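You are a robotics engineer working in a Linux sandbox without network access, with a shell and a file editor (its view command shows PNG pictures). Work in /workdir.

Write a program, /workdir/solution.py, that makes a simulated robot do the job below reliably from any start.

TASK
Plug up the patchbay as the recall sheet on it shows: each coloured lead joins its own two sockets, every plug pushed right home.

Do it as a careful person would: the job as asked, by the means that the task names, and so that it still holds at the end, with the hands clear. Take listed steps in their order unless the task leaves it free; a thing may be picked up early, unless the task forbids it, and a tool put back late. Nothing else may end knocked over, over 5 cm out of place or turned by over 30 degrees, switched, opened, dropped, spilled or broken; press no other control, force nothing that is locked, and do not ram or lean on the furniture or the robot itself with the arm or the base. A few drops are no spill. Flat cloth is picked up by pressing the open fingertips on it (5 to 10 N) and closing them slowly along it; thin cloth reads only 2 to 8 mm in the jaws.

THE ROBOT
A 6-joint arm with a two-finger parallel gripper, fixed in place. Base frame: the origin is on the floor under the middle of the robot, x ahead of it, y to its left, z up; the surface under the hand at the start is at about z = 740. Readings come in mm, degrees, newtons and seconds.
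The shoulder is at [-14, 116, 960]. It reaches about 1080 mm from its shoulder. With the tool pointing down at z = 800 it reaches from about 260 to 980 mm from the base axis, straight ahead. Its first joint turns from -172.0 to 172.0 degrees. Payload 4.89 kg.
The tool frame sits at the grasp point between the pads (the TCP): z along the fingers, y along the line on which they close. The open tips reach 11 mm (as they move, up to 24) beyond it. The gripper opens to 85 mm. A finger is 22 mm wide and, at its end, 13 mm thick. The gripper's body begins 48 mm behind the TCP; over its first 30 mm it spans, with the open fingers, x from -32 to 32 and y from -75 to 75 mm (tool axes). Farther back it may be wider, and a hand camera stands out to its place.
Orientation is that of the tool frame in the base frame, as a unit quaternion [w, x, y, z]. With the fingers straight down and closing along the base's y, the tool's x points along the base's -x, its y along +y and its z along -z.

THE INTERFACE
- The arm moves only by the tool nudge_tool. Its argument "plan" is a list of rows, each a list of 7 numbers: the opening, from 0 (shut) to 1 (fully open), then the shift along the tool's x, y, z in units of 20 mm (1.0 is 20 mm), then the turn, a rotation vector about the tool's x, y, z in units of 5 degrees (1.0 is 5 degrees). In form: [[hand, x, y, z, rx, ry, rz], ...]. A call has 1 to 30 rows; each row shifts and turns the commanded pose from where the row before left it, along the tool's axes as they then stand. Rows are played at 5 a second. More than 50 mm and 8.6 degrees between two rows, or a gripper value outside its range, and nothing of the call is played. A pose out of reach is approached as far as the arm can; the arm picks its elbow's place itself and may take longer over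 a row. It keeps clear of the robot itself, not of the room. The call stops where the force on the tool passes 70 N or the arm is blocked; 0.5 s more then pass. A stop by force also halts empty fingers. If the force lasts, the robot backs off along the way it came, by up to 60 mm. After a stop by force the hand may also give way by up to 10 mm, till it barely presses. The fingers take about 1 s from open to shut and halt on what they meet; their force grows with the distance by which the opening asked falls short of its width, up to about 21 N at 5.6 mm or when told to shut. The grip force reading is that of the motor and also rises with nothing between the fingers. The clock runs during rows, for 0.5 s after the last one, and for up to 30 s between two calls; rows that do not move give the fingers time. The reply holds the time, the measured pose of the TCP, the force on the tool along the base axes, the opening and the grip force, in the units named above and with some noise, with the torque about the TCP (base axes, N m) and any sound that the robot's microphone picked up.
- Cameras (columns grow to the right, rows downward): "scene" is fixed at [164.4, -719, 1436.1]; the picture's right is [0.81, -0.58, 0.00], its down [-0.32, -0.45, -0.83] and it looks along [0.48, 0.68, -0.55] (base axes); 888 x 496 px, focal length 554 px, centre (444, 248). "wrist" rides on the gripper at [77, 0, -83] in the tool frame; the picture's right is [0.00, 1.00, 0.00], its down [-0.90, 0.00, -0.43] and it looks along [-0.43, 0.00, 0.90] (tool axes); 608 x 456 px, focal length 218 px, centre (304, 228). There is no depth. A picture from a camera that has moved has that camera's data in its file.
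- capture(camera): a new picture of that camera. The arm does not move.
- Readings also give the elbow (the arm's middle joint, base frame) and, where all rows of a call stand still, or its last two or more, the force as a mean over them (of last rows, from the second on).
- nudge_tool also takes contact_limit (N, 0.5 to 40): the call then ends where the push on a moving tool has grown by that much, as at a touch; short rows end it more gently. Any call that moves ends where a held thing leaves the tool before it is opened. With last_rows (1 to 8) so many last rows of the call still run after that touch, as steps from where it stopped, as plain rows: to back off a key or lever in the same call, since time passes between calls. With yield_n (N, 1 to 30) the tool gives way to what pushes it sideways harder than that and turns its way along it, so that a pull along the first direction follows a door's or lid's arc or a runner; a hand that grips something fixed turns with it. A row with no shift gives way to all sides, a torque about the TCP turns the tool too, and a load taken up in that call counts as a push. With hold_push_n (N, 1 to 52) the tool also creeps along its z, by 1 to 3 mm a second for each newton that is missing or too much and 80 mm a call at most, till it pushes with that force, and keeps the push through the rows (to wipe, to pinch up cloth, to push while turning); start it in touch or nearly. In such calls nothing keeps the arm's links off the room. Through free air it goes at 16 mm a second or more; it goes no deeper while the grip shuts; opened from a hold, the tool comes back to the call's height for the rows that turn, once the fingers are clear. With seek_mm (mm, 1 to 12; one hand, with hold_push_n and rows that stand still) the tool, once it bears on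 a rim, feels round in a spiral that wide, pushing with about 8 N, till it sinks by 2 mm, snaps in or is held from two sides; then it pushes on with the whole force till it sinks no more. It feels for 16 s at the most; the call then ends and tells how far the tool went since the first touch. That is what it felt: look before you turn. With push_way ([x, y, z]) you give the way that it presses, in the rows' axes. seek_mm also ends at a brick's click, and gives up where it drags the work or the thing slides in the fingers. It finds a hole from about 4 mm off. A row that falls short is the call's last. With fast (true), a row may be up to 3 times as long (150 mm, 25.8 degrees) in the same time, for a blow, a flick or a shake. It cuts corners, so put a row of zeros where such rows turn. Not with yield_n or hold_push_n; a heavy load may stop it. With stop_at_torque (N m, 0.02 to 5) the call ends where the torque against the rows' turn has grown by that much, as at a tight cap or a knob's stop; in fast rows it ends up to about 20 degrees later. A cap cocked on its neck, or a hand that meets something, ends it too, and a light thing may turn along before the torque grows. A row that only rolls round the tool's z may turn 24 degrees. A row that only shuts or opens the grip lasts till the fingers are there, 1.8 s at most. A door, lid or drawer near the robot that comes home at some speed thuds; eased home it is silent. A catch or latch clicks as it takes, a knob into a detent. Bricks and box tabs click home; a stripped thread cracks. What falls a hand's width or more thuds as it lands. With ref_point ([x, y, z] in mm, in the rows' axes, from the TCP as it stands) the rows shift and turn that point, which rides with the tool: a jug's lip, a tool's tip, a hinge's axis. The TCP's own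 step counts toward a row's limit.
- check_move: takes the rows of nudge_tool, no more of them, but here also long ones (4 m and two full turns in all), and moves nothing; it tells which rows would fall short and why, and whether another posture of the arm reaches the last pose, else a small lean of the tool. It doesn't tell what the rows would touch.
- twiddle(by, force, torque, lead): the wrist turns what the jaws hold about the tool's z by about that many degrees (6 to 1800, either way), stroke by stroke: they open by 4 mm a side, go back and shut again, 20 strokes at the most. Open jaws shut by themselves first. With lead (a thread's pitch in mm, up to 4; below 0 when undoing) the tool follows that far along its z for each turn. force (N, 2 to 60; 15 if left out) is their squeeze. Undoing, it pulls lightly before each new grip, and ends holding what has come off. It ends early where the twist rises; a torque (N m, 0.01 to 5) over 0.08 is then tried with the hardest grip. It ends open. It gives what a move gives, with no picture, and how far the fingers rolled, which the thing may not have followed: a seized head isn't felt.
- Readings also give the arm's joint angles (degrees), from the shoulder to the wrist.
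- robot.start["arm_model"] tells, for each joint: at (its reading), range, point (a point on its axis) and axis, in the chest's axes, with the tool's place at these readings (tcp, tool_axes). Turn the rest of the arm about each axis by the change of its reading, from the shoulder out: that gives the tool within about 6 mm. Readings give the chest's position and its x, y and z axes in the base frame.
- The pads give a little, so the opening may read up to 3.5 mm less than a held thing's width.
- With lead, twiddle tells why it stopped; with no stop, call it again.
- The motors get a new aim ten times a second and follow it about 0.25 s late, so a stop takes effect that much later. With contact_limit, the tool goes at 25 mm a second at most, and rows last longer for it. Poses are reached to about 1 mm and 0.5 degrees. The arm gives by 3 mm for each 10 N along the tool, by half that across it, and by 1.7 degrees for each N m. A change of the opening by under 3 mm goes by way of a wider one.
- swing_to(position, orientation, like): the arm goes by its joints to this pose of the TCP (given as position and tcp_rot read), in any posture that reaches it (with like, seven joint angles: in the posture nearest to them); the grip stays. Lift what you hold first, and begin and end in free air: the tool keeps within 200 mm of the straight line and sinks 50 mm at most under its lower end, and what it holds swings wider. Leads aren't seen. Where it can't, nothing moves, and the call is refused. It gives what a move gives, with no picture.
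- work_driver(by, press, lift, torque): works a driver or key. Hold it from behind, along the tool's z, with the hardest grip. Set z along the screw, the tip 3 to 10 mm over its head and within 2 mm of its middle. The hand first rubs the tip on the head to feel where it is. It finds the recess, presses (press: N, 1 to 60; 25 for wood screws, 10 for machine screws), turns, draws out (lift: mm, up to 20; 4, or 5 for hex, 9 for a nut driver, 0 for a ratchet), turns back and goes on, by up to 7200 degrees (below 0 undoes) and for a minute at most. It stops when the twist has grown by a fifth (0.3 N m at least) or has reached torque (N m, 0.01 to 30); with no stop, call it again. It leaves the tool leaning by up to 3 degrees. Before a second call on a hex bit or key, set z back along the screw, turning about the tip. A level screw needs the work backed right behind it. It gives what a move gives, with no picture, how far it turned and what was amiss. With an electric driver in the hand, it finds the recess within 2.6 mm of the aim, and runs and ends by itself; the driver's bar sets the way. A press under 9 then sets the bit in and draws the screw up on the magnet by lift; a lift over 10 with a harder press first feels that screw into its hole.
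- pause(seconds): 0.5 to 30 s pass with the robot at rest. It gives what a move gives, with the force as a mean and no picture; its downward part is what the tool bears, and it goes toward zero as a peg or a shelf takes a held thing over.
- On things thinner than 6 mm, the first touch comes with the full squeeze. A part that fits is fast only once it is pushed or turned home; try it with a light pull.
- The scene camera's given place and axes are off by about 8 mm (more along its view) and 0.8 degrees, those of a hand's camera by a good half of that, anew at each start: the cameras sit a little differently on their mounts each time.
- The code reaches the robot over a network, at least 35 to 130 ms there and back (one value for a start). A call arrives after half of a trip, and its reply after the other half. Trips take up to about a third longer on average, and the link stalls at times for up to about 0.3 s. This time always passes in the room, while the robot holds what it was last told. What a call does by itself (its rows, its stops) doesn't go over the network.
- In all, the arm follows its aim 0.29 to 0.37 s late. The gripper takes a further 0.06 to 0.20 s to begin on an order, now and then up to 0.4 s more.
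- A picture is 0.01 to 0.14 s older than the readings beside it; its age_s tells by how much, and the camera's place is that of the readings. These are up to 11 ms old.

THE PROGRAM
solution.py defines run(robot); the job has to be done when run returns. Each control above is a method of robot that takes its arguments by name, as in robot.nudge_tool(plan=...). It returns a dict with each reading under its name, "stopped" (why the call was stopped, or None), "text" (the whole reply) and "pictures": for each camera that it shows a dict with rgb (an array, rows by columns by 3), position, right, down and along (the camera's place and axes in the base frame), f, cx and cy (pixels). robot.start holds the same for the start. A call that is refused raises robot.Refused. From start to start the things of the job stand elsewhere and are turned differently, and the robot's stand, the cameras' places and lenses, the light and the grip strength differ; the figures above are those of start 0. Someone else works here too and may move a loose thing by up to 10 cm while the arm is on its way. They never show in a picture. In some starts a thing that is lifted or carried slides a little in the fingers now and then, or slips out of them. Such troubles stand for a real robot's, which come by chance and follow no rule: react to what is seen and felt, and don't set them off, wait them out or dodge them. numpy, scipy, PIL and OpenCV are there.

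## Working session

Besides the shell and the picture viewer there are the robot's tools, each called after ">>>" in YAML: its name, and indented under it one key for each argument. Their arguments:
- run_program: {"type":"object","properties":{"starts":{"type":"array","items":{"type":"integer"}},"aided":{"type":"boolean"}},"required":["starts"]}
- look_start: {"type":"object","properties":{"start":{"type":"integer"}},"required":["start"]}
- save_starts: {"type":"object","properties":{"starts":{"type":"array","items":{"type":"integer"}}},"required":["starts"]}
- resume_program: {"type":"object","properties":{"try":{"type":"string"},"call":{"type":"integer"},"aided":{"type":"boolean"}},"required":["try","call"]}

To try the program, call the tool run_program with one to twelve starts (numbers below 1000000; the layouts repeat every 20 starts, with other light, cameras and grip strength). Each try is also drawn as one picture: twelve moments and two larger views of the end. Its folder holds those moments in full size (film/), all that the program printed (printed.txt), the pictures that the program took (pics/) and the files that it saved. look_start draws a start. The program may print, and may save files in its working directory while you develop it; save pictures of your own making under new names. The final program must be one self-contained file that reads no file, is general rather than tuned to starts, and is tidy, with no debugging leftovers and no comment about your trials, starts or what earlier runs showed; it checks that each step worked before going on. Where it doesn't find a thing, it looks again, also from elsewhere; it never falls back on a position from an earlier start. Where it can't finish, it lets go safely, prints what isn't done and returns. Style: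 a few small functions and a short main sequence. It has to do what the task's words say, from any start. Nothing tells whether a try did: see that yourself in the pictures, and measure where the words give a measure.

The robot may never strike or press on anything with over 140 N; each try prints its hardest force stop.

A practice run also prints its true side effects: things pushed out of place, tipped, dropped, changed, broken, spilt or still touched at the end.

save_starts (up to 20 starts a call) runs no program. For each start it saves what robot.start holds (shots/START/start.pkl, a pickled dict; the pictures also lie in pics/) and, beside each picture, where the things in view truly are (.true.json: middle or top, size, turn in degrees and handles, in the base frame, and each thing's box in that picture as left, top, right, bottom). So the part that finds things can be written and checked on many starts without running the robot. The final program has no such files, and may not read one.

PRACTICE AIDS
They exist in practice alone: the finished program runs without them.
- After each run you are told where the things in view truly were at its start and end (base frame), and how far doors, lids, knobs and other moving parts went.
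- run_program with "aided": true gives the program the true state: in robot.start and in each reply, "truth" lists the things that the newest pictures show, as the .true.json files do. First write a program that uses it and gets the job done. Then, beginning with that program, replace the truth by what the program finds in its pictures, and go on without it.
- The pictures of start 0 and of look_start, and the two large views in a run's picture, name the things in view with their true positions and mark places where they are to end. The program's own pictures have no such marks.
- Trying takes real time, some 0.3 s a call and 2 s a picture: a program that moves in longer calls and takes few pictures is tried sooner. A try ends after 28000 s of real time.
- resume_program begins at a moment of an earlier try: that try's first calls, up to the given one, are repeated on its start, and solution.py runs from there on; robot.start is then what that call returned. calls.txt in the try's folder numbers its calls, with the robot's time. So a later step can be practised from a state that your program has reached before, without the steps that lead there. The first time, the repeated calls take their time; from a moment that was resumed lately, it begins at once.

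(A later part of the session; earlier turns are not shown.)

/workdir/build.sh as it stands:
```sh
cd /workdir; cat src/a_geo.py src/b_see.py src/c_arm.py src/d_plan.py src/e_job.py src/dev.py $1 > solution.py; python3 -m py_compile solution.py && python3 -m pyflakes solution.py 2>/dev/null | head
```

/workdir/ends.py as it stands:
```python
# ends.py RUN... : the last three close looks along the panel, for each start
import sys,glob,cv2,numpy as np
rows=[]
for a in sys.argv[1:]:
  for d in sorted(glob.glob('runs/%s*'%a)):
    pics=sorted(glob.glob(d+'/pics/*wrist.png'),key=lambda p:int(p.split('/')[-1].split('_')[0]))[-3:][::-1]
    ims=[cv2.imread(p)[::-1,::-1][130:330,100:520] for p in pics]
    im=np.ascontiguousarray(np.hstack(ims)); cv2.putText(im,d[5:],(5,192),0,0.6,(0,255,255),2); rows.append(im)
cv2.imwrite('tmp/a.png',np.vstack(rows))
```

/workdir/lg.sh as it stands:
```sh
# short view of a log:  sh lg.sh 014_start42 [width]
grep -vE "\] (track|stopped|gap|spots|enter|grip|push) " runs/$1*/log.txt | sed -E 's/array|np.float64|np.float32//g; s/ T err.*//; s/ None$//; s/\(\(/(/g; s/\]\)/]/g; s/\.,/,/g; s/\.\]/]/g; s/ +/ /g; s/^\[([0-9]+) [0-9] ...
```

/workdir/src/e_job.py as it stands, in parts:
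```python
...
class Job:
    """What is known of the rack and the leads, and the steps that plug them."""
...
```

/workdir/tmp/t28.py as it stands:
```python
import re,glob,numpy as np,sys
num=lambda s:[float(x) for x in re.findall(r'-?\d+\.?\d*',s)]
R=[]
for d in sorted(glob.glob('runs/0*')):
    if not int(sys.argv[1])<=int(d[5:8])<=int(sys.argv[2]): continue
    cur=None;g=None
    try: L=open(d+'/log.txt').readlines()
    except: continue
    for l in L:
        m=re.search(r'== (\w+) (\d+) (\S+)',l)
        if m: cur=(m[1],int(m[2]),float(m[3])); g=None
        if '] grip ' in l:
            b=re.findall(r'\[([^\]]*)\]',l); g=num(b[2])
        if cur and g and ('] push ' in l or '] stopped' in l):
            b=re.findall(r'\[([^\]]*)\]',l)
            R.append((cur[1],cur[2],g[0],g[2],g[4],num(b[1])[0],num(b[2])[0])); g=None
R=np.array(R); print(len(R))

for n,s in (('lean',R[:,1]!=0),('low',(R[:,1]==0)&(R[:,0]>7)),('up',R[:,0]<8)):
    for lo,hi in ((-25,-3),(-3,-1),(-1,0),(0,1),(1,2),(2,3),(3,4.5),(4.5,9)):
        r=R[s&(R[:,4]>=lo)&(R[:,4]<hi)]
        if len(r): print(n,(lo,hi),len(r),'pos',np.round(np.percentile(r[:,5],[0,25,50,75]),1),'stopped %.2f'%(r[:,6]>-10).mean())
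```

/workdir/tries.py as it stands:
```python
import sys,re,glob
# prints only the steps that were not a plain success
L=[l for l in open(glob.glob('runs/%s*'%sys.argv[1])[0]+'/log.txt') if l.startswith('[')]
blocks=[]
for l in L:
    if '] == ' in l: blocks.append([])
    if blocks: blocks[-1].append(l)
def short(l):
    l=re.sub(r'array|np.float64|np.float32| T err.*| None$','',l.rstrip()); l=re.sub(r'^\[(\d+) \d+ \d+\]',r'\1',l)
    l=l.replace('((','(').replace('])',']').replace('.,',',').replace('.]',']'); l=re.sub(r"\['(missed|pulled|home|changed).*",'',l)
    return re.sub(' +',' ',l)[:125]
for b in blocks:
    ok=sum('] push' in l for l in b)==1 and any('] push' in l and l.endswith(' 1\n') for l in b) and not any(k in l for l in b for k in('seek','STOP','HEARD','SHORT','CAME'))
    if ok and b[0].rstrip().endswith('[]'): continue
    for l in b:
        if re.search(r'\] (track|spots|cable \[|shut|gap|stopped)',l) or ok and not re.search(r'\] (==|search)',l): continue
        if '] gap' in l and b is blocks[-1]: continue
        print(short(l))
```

```bash
cd /workdir; cat rep.sh; sh rep.sh 037 | cut -c1-220; python3 tmp/t28.py 34 37 | head -8; sh lg.sh 037_start316 150 | grep -A14 "== red 10"; sh lg.sh 037_start336 150 | grep -A14 "== red 10"; python3 ends.py 037
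```

```text
# rep.sh RUN : odd steps and final gaps of every start of that run
for d in runs/$1_start*; do n=$(basename $d); echo "#### $n"; python3 tries.py $n | grep -vE "fit|cable shut" | cut -c1-112; grep "\] gap" $d/log.txt | tail -24 | awk '$7>0.45{ if(!($5 in g)||$6<g[$5]) g[$5]=$6} END{for(i=0;i<16;i++) printf "%s ", (i in g)?sprintf("%.1f",g[i]):"?"; print ""}'; done
#### 037_start316
16 == white 9 0.00 []
20 search (-86, 240) [([-85, 218, 7], -4, 1.0, (2.0)), ([-88, 262, 7], -12, 0.94, (7.0))]
24 down [-0.6 -0.2 -0.4] [-1. 0. 1.5] 18.00
28 STOP stopped in row 7: the held thing left the tool; the commanded pose is now t
31 == white 9 0.00 
35 search (-85, 218) [([-120, 188, 7], -20, 1.0, (5.0)), ([-90, 264, 7], -12, 0.93, (10.0))]
189 == yellow 12 0.00 []
193 search (-87, 102) [([-104, 84, 7], -28, 0.6, (359.0))]
199 down [-0.4 1.4 2. ] [ 0. -0.2 0.8] 18.00
203 pulled [-300.2 326.9 46.2] 4.10 [-0.1 -0.3 -0.7]
211 == yellow 12 0.00 
215 search (-100, 292) [([-104, 264, 7], -12, 0.99, (3.0)), ([-108, 319, 7], -4, 0.98, (4.0))]
300 == blue 14 0.00 []
304 search (-109, 7) [([-101, -13, 7], 4, 0.99, (422.0)), ([-117, 29, 7], 4, 0.97, (371.0))]
310 down [-0.9 1.1 1.6] [-0.4 1. 2.6] 18.00
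314 pulled [-299.5 324.2 45.5] 4.20 [ 0.2 -0.9 1. ]
322 == blue 14 0.00 
326 search (-100, 292) [([-82, 318, 7], -4, 0.99, (4.0)), ([-139, 194, 7], -36, 0.96, (331.0))]
-0.1 0.6 0.2 0.3 0.2 -0.0 0.6 0.5 -0.3 0.0 0.1 0.1 0.3 0.2 0.3 0.3 
#### 037_start319
270 == blue 14 0.00 []
274 search (-85, -63) [([-75, -85, 7], 4, 0.98, (327.0))]
280 down [0.6 1.7 0.8] [0.4 0.4 1.1] 18.00
284 pulled [-300.4 324.4 46.1] 4.50 [-0.5 -0.1 0.2]
292 == blue 14 0.00 
296 search (-100, 292) [([-122, 266, 7], -20, 0.99, (93.0)), ([-116, 241, 7], -28, 0.95, (51.0))]
300 down [0.5 0.2 9.4] [0. 0.6 0.8] 18.00
303 down [ 0.2 -1.4 -1.4] [-0.3 -0.4 0.7] 22.00
305 SHORT [656.7 188.1 766.1] [606. 207.7 766.1] {'contact_limit': 5} [-0.2 1. 0.2]
305 slid [ 50.7 -19.6 -1.4] [-0.2 1. 0.2]
308 == blue 14 0.00 
312 search (-122, 266) [([-121, 268, 7], -20, 0.99, (67.0)), ([-117, 238, 7], -36, 0.96, (37.0))]
316 down [ 0.2 -1.3 8.9] [-0.6 0.5 2.1] 18.00
324 == blue 14 0.00 
328 search (-121, 268) [([-117, 237, 7], -36, 0.97, (26.0)), ([-122, 267, 7], -12, 0.95, (361.0))]
-0.2 0.4 0.1 -0.2 -0.1 0.1 0.6 0.4 -0.0 -0.1 -0.1 -0.3 -0.2 -0.1 0.4 0.4 
#### 037_start331
103 == red 10 38.00 []
107 search (-113, 187) [([-111, 161, 7], -60, 0.99, (348.0)), ([-75, 179, 7], -28, 0.96, (336.0))]
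113 down [ 0.7 -1. 1. ] [-0.6 -0.4 0.3] 18.00
117 pulled [-300.2 324.3 44.2] 4.60 [ 0.5 -0.7 0.3]
125 == red 10 38.00 
129 search (-100, 292) [([-85, 336, 7], -4, 0.99, (5.0)), ([-123, 247, 7], -28, 0.99, (6.0))]
281 == blue 14 0.00 []
285 search (-106, -85) [([ -99, -107, 7], -4, 0.93, (358.0))]
291 down [ 0.6 -0.9 1. ] [ 0.1 -0.3 0.5] 18.00
295 pulled [-298.6 323.8 45.4] 4.10 [-0.3 -0.7 0.5]
303 == blue 14 0.00 
307 search (-100, 292) [([-88, 333, 7], -12, 0.98, (6.0)), ([-115, 269, 7], -20, 0.98, (5.0))]
-0.4 0.3 0.2 -0.2 0.3 0.1 0.4 0.9 -0.0 -0.0 0.0 -0.1 0.1 0.3 0.6 0.8 
#### 037_start332
62 == green 8 0.00 []
66 search (-195, 296) [([-195, 318, 7], -28, 0.99, (3.0)), ([-194, 273, 7], -28, 0.97, (4.0))]
70 down [ 0. 0.7 -1.2] [0.4 0.7 1.1] 18.00
78 grip [ 5.6 -0. -20.1 -0. 0.2] [ 5.1 0. -20.8 -0. 1.4] 1.00 13.80
83 enter [-29.3 -0. -0. ] [-0.9 -0.5 -0.3]
84 STOP stopped in row 3: it sank and bears again, or is held from two sides; the c
84 seek [-12. -0. 1.1] [ 1. -0.7 0.5]
85 push [-0.7 -0. 1.1] [-18.9 3.1 4.2] 1
110 == red 10 38.00 []
114 search (-170, 177) [([-174, 192, 7], 36, 0.68, (327.0))]
120 down [1.6 0.7 1.4] [0.3 0.8 0.3] 18.00
124 pulled [-300. 324.6 45.3] 4.70 [ 0.1 -0.2 -0.8]
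132 == red 10 38.00 
136 search (-100, 292) [([-157, 174, 7], -52, 1.0, (313.0)), ([-67, 381, 7], 4, 0.98, (11.0))]
203 == yellow 12 0.00 []
207 search (-136, -50) [([-132, -26, 7], -4, 0.99, (36.0)), ([-141, -73, 7], -4, 0.97, (4.0))]
211 down [ 1.3 -0.5 0.6] [-0.6 0.1 1.9] 18.00
219 grip [ 3.6 0. -21.7 0. 0.2] [ 3.4 0. -22.1 -0. 0.9] 0.93 13.80
224 enter [-21.1 -0.2 -0.4] [-3.7 -0.1 1.1]
225 push [-7.8 -0.3 0.3] [ 5.7 -0.4 2.4] 0
233 push [-0.4 -0.4 0.1] [-13.9 3.1 4.5] 1
275 == purple 13 38.00 []
279 search (-116, -404) [([-111, -430, 7], 20, 0.96, (37.0)), ([-121, -374, 7], 20, 0.96, (67.0))]
283 down [ 0.2 -1.9 4.5] [-0.5 0.5 1.1] 18.00
286 down [-0.3 -0.4 -0.1] [ 0.6 -0.4 0.9] 22.00
288 slid [ 0.7 -0.6 0.2] [ 1.2 -0.1 -0.3]
291 == purple 13 38.00 ['made room']
295 search (-121, -374) [([-111, -434, 7], 20, 0.96, (23.0)), ([-121, -374, 7], 20, 0.94, (53.0))]
0.5 0.6 0.5 0.8 0.6 -0.1 0.1 0.4 0.3 0.3 0.4 0.3 0.4 0.1 0.3 0.5 
#### 037_start333
168 == yellow 12 0.00 []
172 search (-173, 57) [([-167, 81, 7], -4, 0.87, (410.0)), ([-180, 36, 7], -4, 0.83, (371.0))]
178 down [1. 1.2 0.9] [ 0.4 -0.3 0.1] 18.00
182 pulled [-301.9 322.5 44.2] 4.20 [-0.7 -0.2 -0.1]
190 == yellow 12 0.00 
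194 search (-100, 292) [([-178, 253, 7], -36, 0.98, (10.0)), ([-150, 323, 7], -28, 0.98, (8.0))]
275 == blue 14 0.00 []
279 search (-117, -28) [([-106, -49, 7], -4, 0.91, (376.0))]
285 down [-0.2 -1.3 1. ] [-1.1 0.7 -0.4] 18.00
289 pulled [-302.5 325.8 47.3] 4.40 [ 0. -0.4 -0.8]
297 == blue 14 0.00 
301 search (-100, 292) [([-92, 341, 7], -12, 0.97, (7.0)), ([-162, 198, 7], -52, 0.94, (316.0))]
-0.2 0.9 0.5 0.9 0.5 -0.1 1.0 0.9 0.6 0.5 0.4 0.0 0.4 0.4 0.5 1.1 
#### 037_start336
169 == yellow 12 0.00 []
173 search (-86, 101) [([-69, 119, 7], -28, 0.63, (417.0))]
179 down [ 1.2 -0.7 0.2] [-1. 0.9 1.9] 18.00
183 pulled [-300.3 325.6 45.2] 4.40 [ 0.2 0.4 -1.4]
191 == yellow 12 0.00 
195 search (-100, 292) [([-67, 307, 7], -4, 0.97, (6.0))]
215 == yellow 3 0.00 []
217 search (-300, 131) [([-253, 14, 7], 124, 0.83, (90.0))]
221 down [ 0.7 -1.1 -2.9] [ 0.3 -0.3 0.1] 24.30
227 grip [ 5.8 0. -18.8 0. -0.7] [ 5. -0. -20.9 0. 9.8] 1.00 13.90
242 == yellow 3 0.00 ['not in']
244 search (-300, -111) [([-294, -112, 7], -52, 0.98, (2.0))]
306 == blue 14 0.00 []
310 search (-108, 8) [([-118, 29, 7], 4, 0.89, (415.0)), ([-99, -13, 7], 4, 0.82, (392.0))]
316 down [0.7 0.4 0.3] [ 1.3 0. -0.3] 18.00
320 pulled [-300. 324.7 46.5] 4.10 [-0.8 0. 1.6]
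328 == blue 14 0.00 
332 search (-100, 292) [([-117, 265, 7], -12, 0.97, (86.0)), ([-95, 281, 7], -12, 0.96, (47.0))]
336 down [-0.3 0.3 11.8] [-0.6 0.5 1.2] 18.00
344 == blue 14 0.00 
348 search (-95, 281) [([-94, 282, 7], -12, 0.98, (338.0)), ([-118, 264, 7], -12, 0.96, (79.0))]
352 down [-0.5 0.4 6.8] [ 0.4 0.5 -0.4] 18.00
355 down [-0.6 -1.2 -0.8] [-0.4 -0.2 1.1] 22.00
357 slid [ 1.5 0. -0.8] [ 1.4 -1. 3.5]
360 == blue 14 0.00 
364 search (-118, 264) [([-132, 305, 7], -4, 0.97, (31.0)), ([-152, 281, 7], -4, 0.95, (84.0))]
383 == blue 4 0.00 []
385 search (-300, -293) [([-277, -295, 7], -108, 0.9, (36.0))]
389 down [ 0.3 -0.3 7.6] [-0.8 -0.2 0.3] 18.00
392 down [ 1.6 -0.5 -1.8] [-0.1 0.3 0.6] 22.00
394 slid [ 0.6 0.3 -0.9] [-0.1 0.7 -0.5]
397 == blue 4 0.00 ['made room']
399 search (-277, -295) [([-277, -295, 7], -108, 0.9, (8.0))]
0.4 2.4 1.7 0.5 1.5 0.9 1.1 0.9 1.8 1.6 1.6 1.3 1.1 0.7 0.9 0.8 
191
lean (-25, -3) 31 pos [-1.  -0.2  0.6  1. ] stopped 0.26
lean (-3, -1) 4 pos [-0.7  0.   0.8  1.6] stopped 0.50
low (-3, -1) 2 pos [0.9 0.9 1.  1. ] stopped 0.00
low (-1, 0) 6 pos [-1.   0.2  0.7  1.4] stopped 0.17
low (0, 1) 15 pos [-7.8  1.   1.2  1.5] stopped 0.13
low (1, 2) 18 pos [-0.7  0.   0.4  0.8] stopped 0.11
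low (2, 3) 9 pos [0.  0.7 0.8 1. ] stopped 0.00
122 == red 10 38.00 []
126 search (-207, 231) [([-171, 297, 7], 12, 0.99, (8.0)), ([-198, 195, 7], -12, 0.98, (215.0))]
128 fit ([-171.6, 296.5, 8.1], ([10, -1], (0.9545454545454546))
130 down [ 0.4 0.8 -0.2] [-0.5 0. 0.5] 18.00
132 shut 14.00 [ 4.4 -0. -20.5 -0. -4.8] [0.4 0.1 1.1]
145 == red 0 0.00 []
147 search (-220, -105) [([-226, -97, 7], -84, 0.97, (12.0))]
149 fit ([-226.6, -96.7, 8.4], ([-87.2, -1.1], (0.9393939393939394))
151 down [-0.6 -0.1 -1.1] [0.2 0.3 0.5] 18.00
153 shut 14.20 [ 4.2 0. -20.6 0. 0.4] [-0.2 0.6 0.3]
164 == pink 11 0.00 []
168 search (-128, -111) [([-139, -131, 7], -4, 0.98, (4.0)), ([-117, -88, 7], -4, 0.89, (12.0))]
170 fit ([-117.6, -88.9, 8.9], ([-5.9, 0.2], (0.9848484848484849))
172 down [-1. -1.3 -1.4] [0.7 0.7 0.1] 18.00
174 shut 13.90 [ 5.8 0. -20. -0. 0. ] [-0.6 0.4 0.4]
102 == red 10 38.00 []
106 search (-207, 232) [([-190, 266, 7], 4, 0.99, (155.0)), ([-213, 197, 7], -4, 0.95, (211.0))]
108 fit ([-189.3, 266.3, 6.5], ([ 7. , -1.2], (1.0))
110 down [-0.6 1.1 -0.7] [-1.1 -0.5 1.6] 27.45
112 shut 13.70 [ 3.6 -0. -20.4 -0. -4.9] [-0.3 -0.8 1.4]
127 == red 0 0.00 []
129 search (-240, -105) [([-250, -47, 7], -100, 0.94, (12.0))]
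131 fit ([-250.6, -47.4, 9. ], ([-96.5, -1.7], (1.0))
133 down [ 0.2 -0.7 -2.1] [-0.6 -0.2 1. ] 18.00
135 shut 13.50 [ 4.4 -0. -18.4 -0. 0.2] [-0.7 0.4 0.6]
146 == pink 11 0.00 []
150 search (-128, -110) [([-138, -131, 7], -4, 1.0, (3.0)), ([-117, -90, 7], -4, 0.94, (7.0))]
152 fit ([-116.3, -89.1, 7.3], ([-6.1, 1. ], (0.9242424242424242))
154 down [ 0.5 -0.1 -1.2] [0.5 1.1 0.5] 18.00
156 shut 14.30 [ 4.5 0. -20.4 -0. -0.2] [-0.3 0.3 -0.1]
```

View /workdir/tmp/a.png

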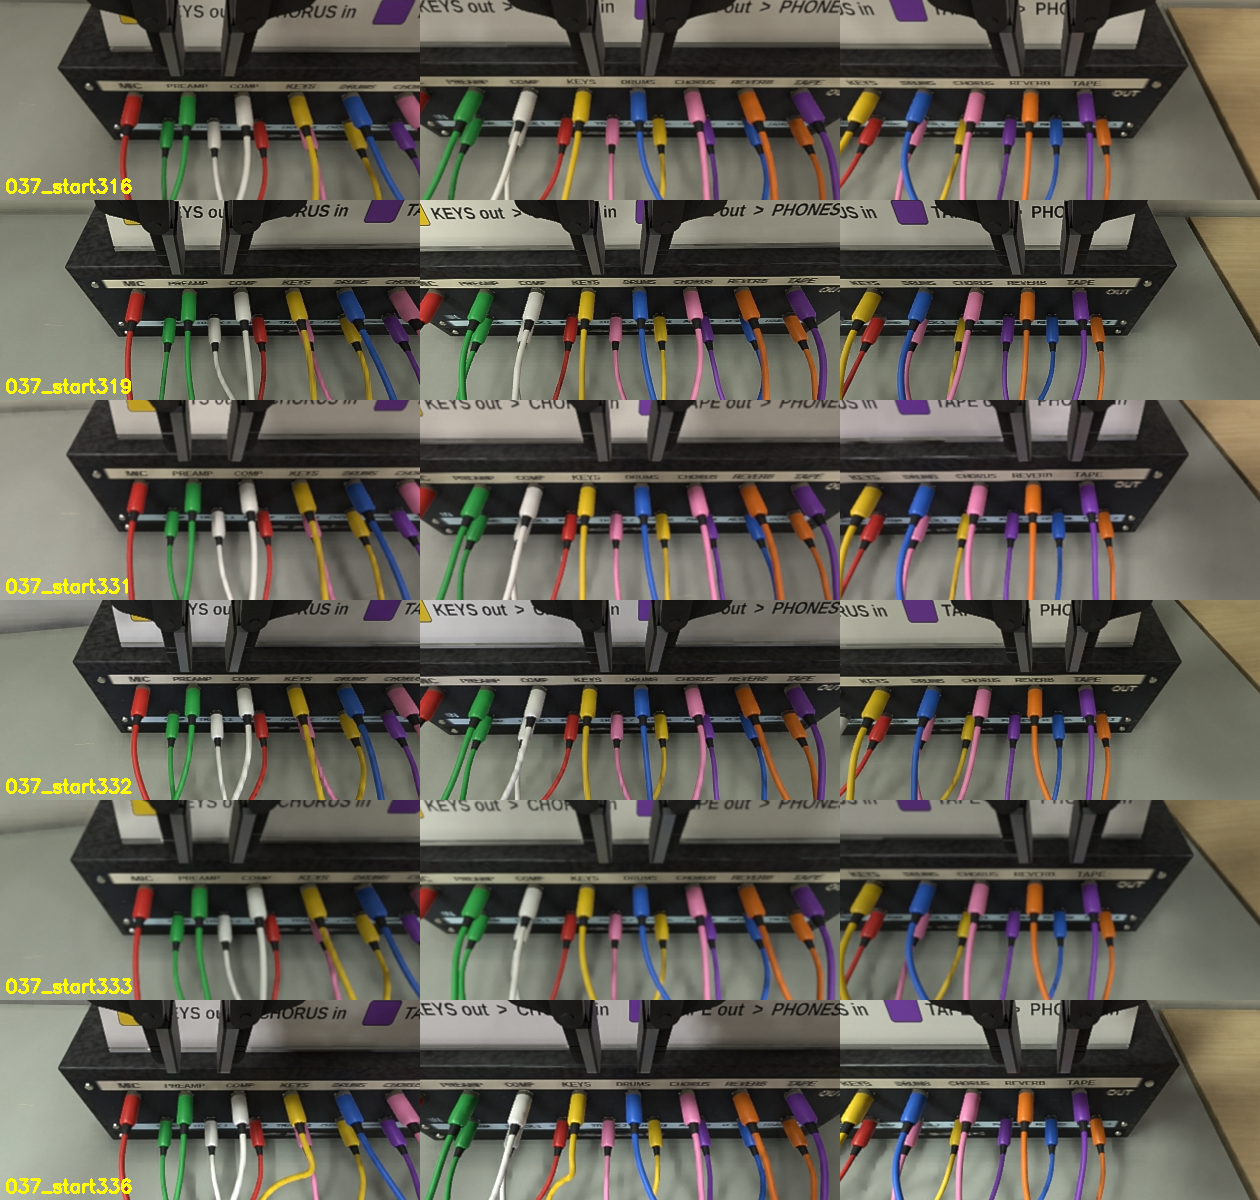

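```bash
cd /workdir && cat > tmp/x5.py <<'E'

_plug_in, _room = Job.plug_in, Job.has_room
FORCE = [False]
def has_room(self, pos, rot):
    return _room(self, pos, rot) and not (FORCE[0] and -rot[2, 2] < 0.98)
def plug_in(self, steps, before):
    FORCE[0] = not before and len(self.plugged) in (0, 3, 4, 7, 11, 14)
    return _plug_in(self, steps, before)
Job.plug_in, Job.has_room = plug_in, has_room
E
sh build.sh tmp/x5.py
```

```text
(no output)
```

>>> run_program:
  starts: [316,322,323]

```text
start 316: the program ran to its end; ended at 1077 s after 541 calls; force stops 0; side effects: none; picture: runs/038_start316/film.png
truly, at the start (base frame, mm): green patch lead middle [486.0, 275.0, 743.0]; green jack plug middle [615.0, 242.0, 747.0], turned -114.0 degrees; green jack plug middle [612.0, 195.0, 747.0], turned -114.0 degrees; red patch lead middle [311.0, 9.0, 744.0]; red jack plug middle [456.0, 52.0, 747.0], turned -81.0 degrees; red jack plug middle [442.0, -16.0, 747.0], turned -89.0 degrees; white patch lead middle [434.0, 51.0, 743.0]; white jack plug middle [569.0, 49.0, 747.0], turned -99.0 degrees; white jack plug middle [572.0, 6.0, 747.0], turned -95.0 degrees; yellow patch lead middle [443.0, -65.0, 743.0]; yellow jack plug middle [589.0, -98.0, 747.0], turned -115.0 degrees; yellow jack plug middle [556.0, -131.0, 747.0], turned -115.0 degrees; blue patch lead middle [414.0, -213.0, 743.0]; blue jack plug middle [543.0, -181.0, 747.0], turned -86.0 degrees; blue jack plug middle [562.0, -224.0, 747.0], turned -86.0 degrees; pink patch lead middle [399.0, -308.0, 743.0]
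truly, at the end (base frame, mm): green patch lead middle [504.0, -65.0, 812.0]; green jack plug middle [639.0, -66.0, 852.0], turned -88.0 degrees; green jack plug middle [639.0, -40.0, 802.0], turned -88.0 degrees; red patch lead middle [504.0, -76.0, 821.0]; red jack plug middle [641.0, -144.0, 802.0], turned 91.0 degrees; red jack plug middle [638.0, -14.0, 852.0], turned 91.0 degrees; white patch lead middle [508.0, -105.0, 794.0]; white jack plug middle [640.0, -92.0, 802.0], turned -89.0 degrees; white jack plug middle [641.0, -118.0, 852.0], turned 91.0 degrees; yellow patch lead middle [518.0, -187.0, 806.0]; yellow jack plug middle [644.0, -248.0, 802.0], turned -89.0 degrees; yellow jack plug middle [642.0, -170.0, 852.0], turned 90.0 degrees; blue patch lead middle [520.0, -284.0, 816.0]; blue jack plug middle [643.0, -222.0, 852.0], turned 92.0 degrees; blue jack plug middle [646.0, -352.0, 802.0], turned 91.0 degrees; pink patch lead middle [516.0, -254.0, 789.0]
plugged 16 tries {1: ['not in', 'home'], 9: ['not in', 'home'], 10: ['made room', 'pulled', 'home'], 12: ['pulled', 'home'], 14: ['pulled', 'home'], 15: ['not in', 'home']}
Every lead is plugged as the sheet shows.

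start 322: the program ran to its end; ended at 1231 s after 596 calls; force stops 0; side effects: none; picture: runs/038_start322/film.png
truly, at the start (base frame, mm): green patch lead middle [453.0, 204.0, 743.0]; green jack plug middle [577.0, 249.0, 747.0], turned -80.0 degrees; green jack plug middle [601.0, 209.0, 747.0], turned -80.0 degrees; red patch lead middle [387.0, 122.0, 743.0]; red jack plug middle [534.0, 142.0, 747.0], turned -91.0 degrees; red jack plug middle [518.0, 98.0, 747.0], turned -91.0 degrees; white patch lead middle [369.0, 48.0, 743.0]; white jack plug middle [505.0, 59.0, 747.0], turned -90.0 degrees; white jack plug middle [509.0, 30.0, 747.0], turned -86.0 degrees; yellow patch lead middle [432.0, -66.0, 745.0]; yellow jack plug middle [579.0, -65.0, 747.0], turned 93.0 degrees; yellow jack plug middle [551.0, -109.0, 749.0], turned 64.0 degrees; blue patch lead middle [418.0, -138.0, 743.0]; blue jack plug middle [551.0, -135.0, 747.0], turned -99.0 degrees; blue jack plug middle [560.0, -180.0, 747.0], turned -99.0 degrees; pink patch lead middle [398.0, -225.0, 743.0]
truly, at the end (base frame, mm): green patch lead middle [548.0, 56.0, 813.0]; green jack plug middle [680.0, 32.0, 852.0], turned -98.0 degrees; green jack plug middle [684.0, 57.0, 802.0], turned -97.0 degrees; red patch lead middle [549.0, 36.0, 795.0]; red jack plug middle [687.0, 83.0, 852.0], turned -97.0 degrees; red jack plug middle [671.0, -46.0, 802.0], turned -97.0 degrees; white patch lead middle [549.0, 17.0, 789.0]; white jack plug middle [677.0, 6.0, 802.0], turned -97.0 degrees; white jack plug middle [674.0, -20.0, 852.0], turned -97.0 degrees; yellow patch lead middle [537.0, -77.0, 822.0]; yellow jack plug middle [657.0, -149.0, 802.0],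 turned 82.0 degrees; yellow jack plug middle [667.0, -72.0, 852.0], turned 83.0 degrees; blue patch lead middle [536.0, -156.0, 805.0]; blue jack plug middle [661.0, -123.0, 852.0], turned 83.0 degrees; blue jack plug middle [644.0, -252.0, 802.0], turned 82.0 degrees; pink patch lead middle [541.0, -91.0, 806.0]
plugged 16 tries {1: ['not in', 'home'], 3: ['made room', 'missed', 'pulled', 'home'], 9: ['not in', 'home'], 10: ['not in', 'home'], 11: ['not in', 'home'], 14: ['pulled', 'home'], 15: ['not in', 'home']}
Every lead is plugged as the sheet shows.

start 323: the program ran to its end; ended at 1163 s after 554 calls; force stops 0; side effects: none; picture: runs/038_start323/film.png
truly, at the start (base frame, mm): green patch lead middle [505.0, 226.0, 743.0]; green jack plug middle [635.0, 198.0, 747.0], turned -112.0 degrees; green jack plug middle [634.0, 151.0, 747.0], turned -112.0 degrees; red patch lead middle [407.0, 42.0, 743.0]; red jack plug middle [552.0, 71.0, 747.0], turned -87.0 degrees; red jack plug middle [539.0, 26.0, 747.0], turned -87.0 degrees; white patch lead middle [449.0, -36.0, 743.0]; white jack plug middle [582.0, -37.0, 747.0], turned -100.0 degrees; white jack plug middle [589.0, -83.0, 747.0], turned -100.0 degrees; yellow patch lead middle [392.0, -223.0, 743.0]; yellow jack plug middle [516.0, -139.0, 747.0], turned -63.0 degrees; yellow jack plug middle [513.0, -175.0, 747.0], turned -58.0 degrees; blue patch lead middle [445.0, -324.0, 747.0]; blue jack plug middle [569.0, -278.0, 747.0], turned 116.0 degrees; blue jack plug middle [585.0, -317.0, 749.0], turned 85.0 degrees; pink patch lead middle [413.0, -338.0, 743.0]
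truly, at the end (base frame, mm): green patch lead middle [532.0, -75.0, 792.0]; green jack plug middle [660.0, -45.0, 802.0], turned -90.0 degrees; green jack plug middle [660.0, -71.0, 852.0], turned -90.0 degrees; red patch lead middle [534.0, -72.0, 803.0]; red jack plug middle [660.0, -149.0, 802.0], turned -90.0 degrees; red jack plug middle [660.0, -19.0, 852.0], turned 87.0 degrees; white patch lead middle [531.0, -90.0, 807.0]; white jack plug middle [660.0, -123.0, 852.0], turned -90.0 degrees; white jack plug middle [660.0, -97.0, 802.0], turned -90.0 degrees; yellow patch lead middle [529.0, -199.0, 799.0]; yellow jack plug middle [659.0, -253.0, 802.0], turned 90.0 degrees; yellow jack plug middle [660.0, -175.0, 852.0], turned 90.0 degrees; blue patch lead middle [537.0, -277.0, 812.0]; blue jack plug middle [660.0, -227.0, 852.0], turned 90.0 degrees; blue jack plug middle [659.0, -357.0, 802.0], turned 90.0 degrees; pink patch lead middle [533.0, -254.0, 788.0]
plugged 16 tries {1: ['missed', 'home'], 9: ['not in', 'home'], 10: ['not in', 'home'], 11: ['not in', 'home'], 12: ['pulled', 'home'], 14: ['pulled', 'home'], 15: ['not in', 'missed', 'home']}
Every lead is plugged as the sheet shows.
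```

```bash
cd /workdir && sh build.sh
```

```text
(no output)
```

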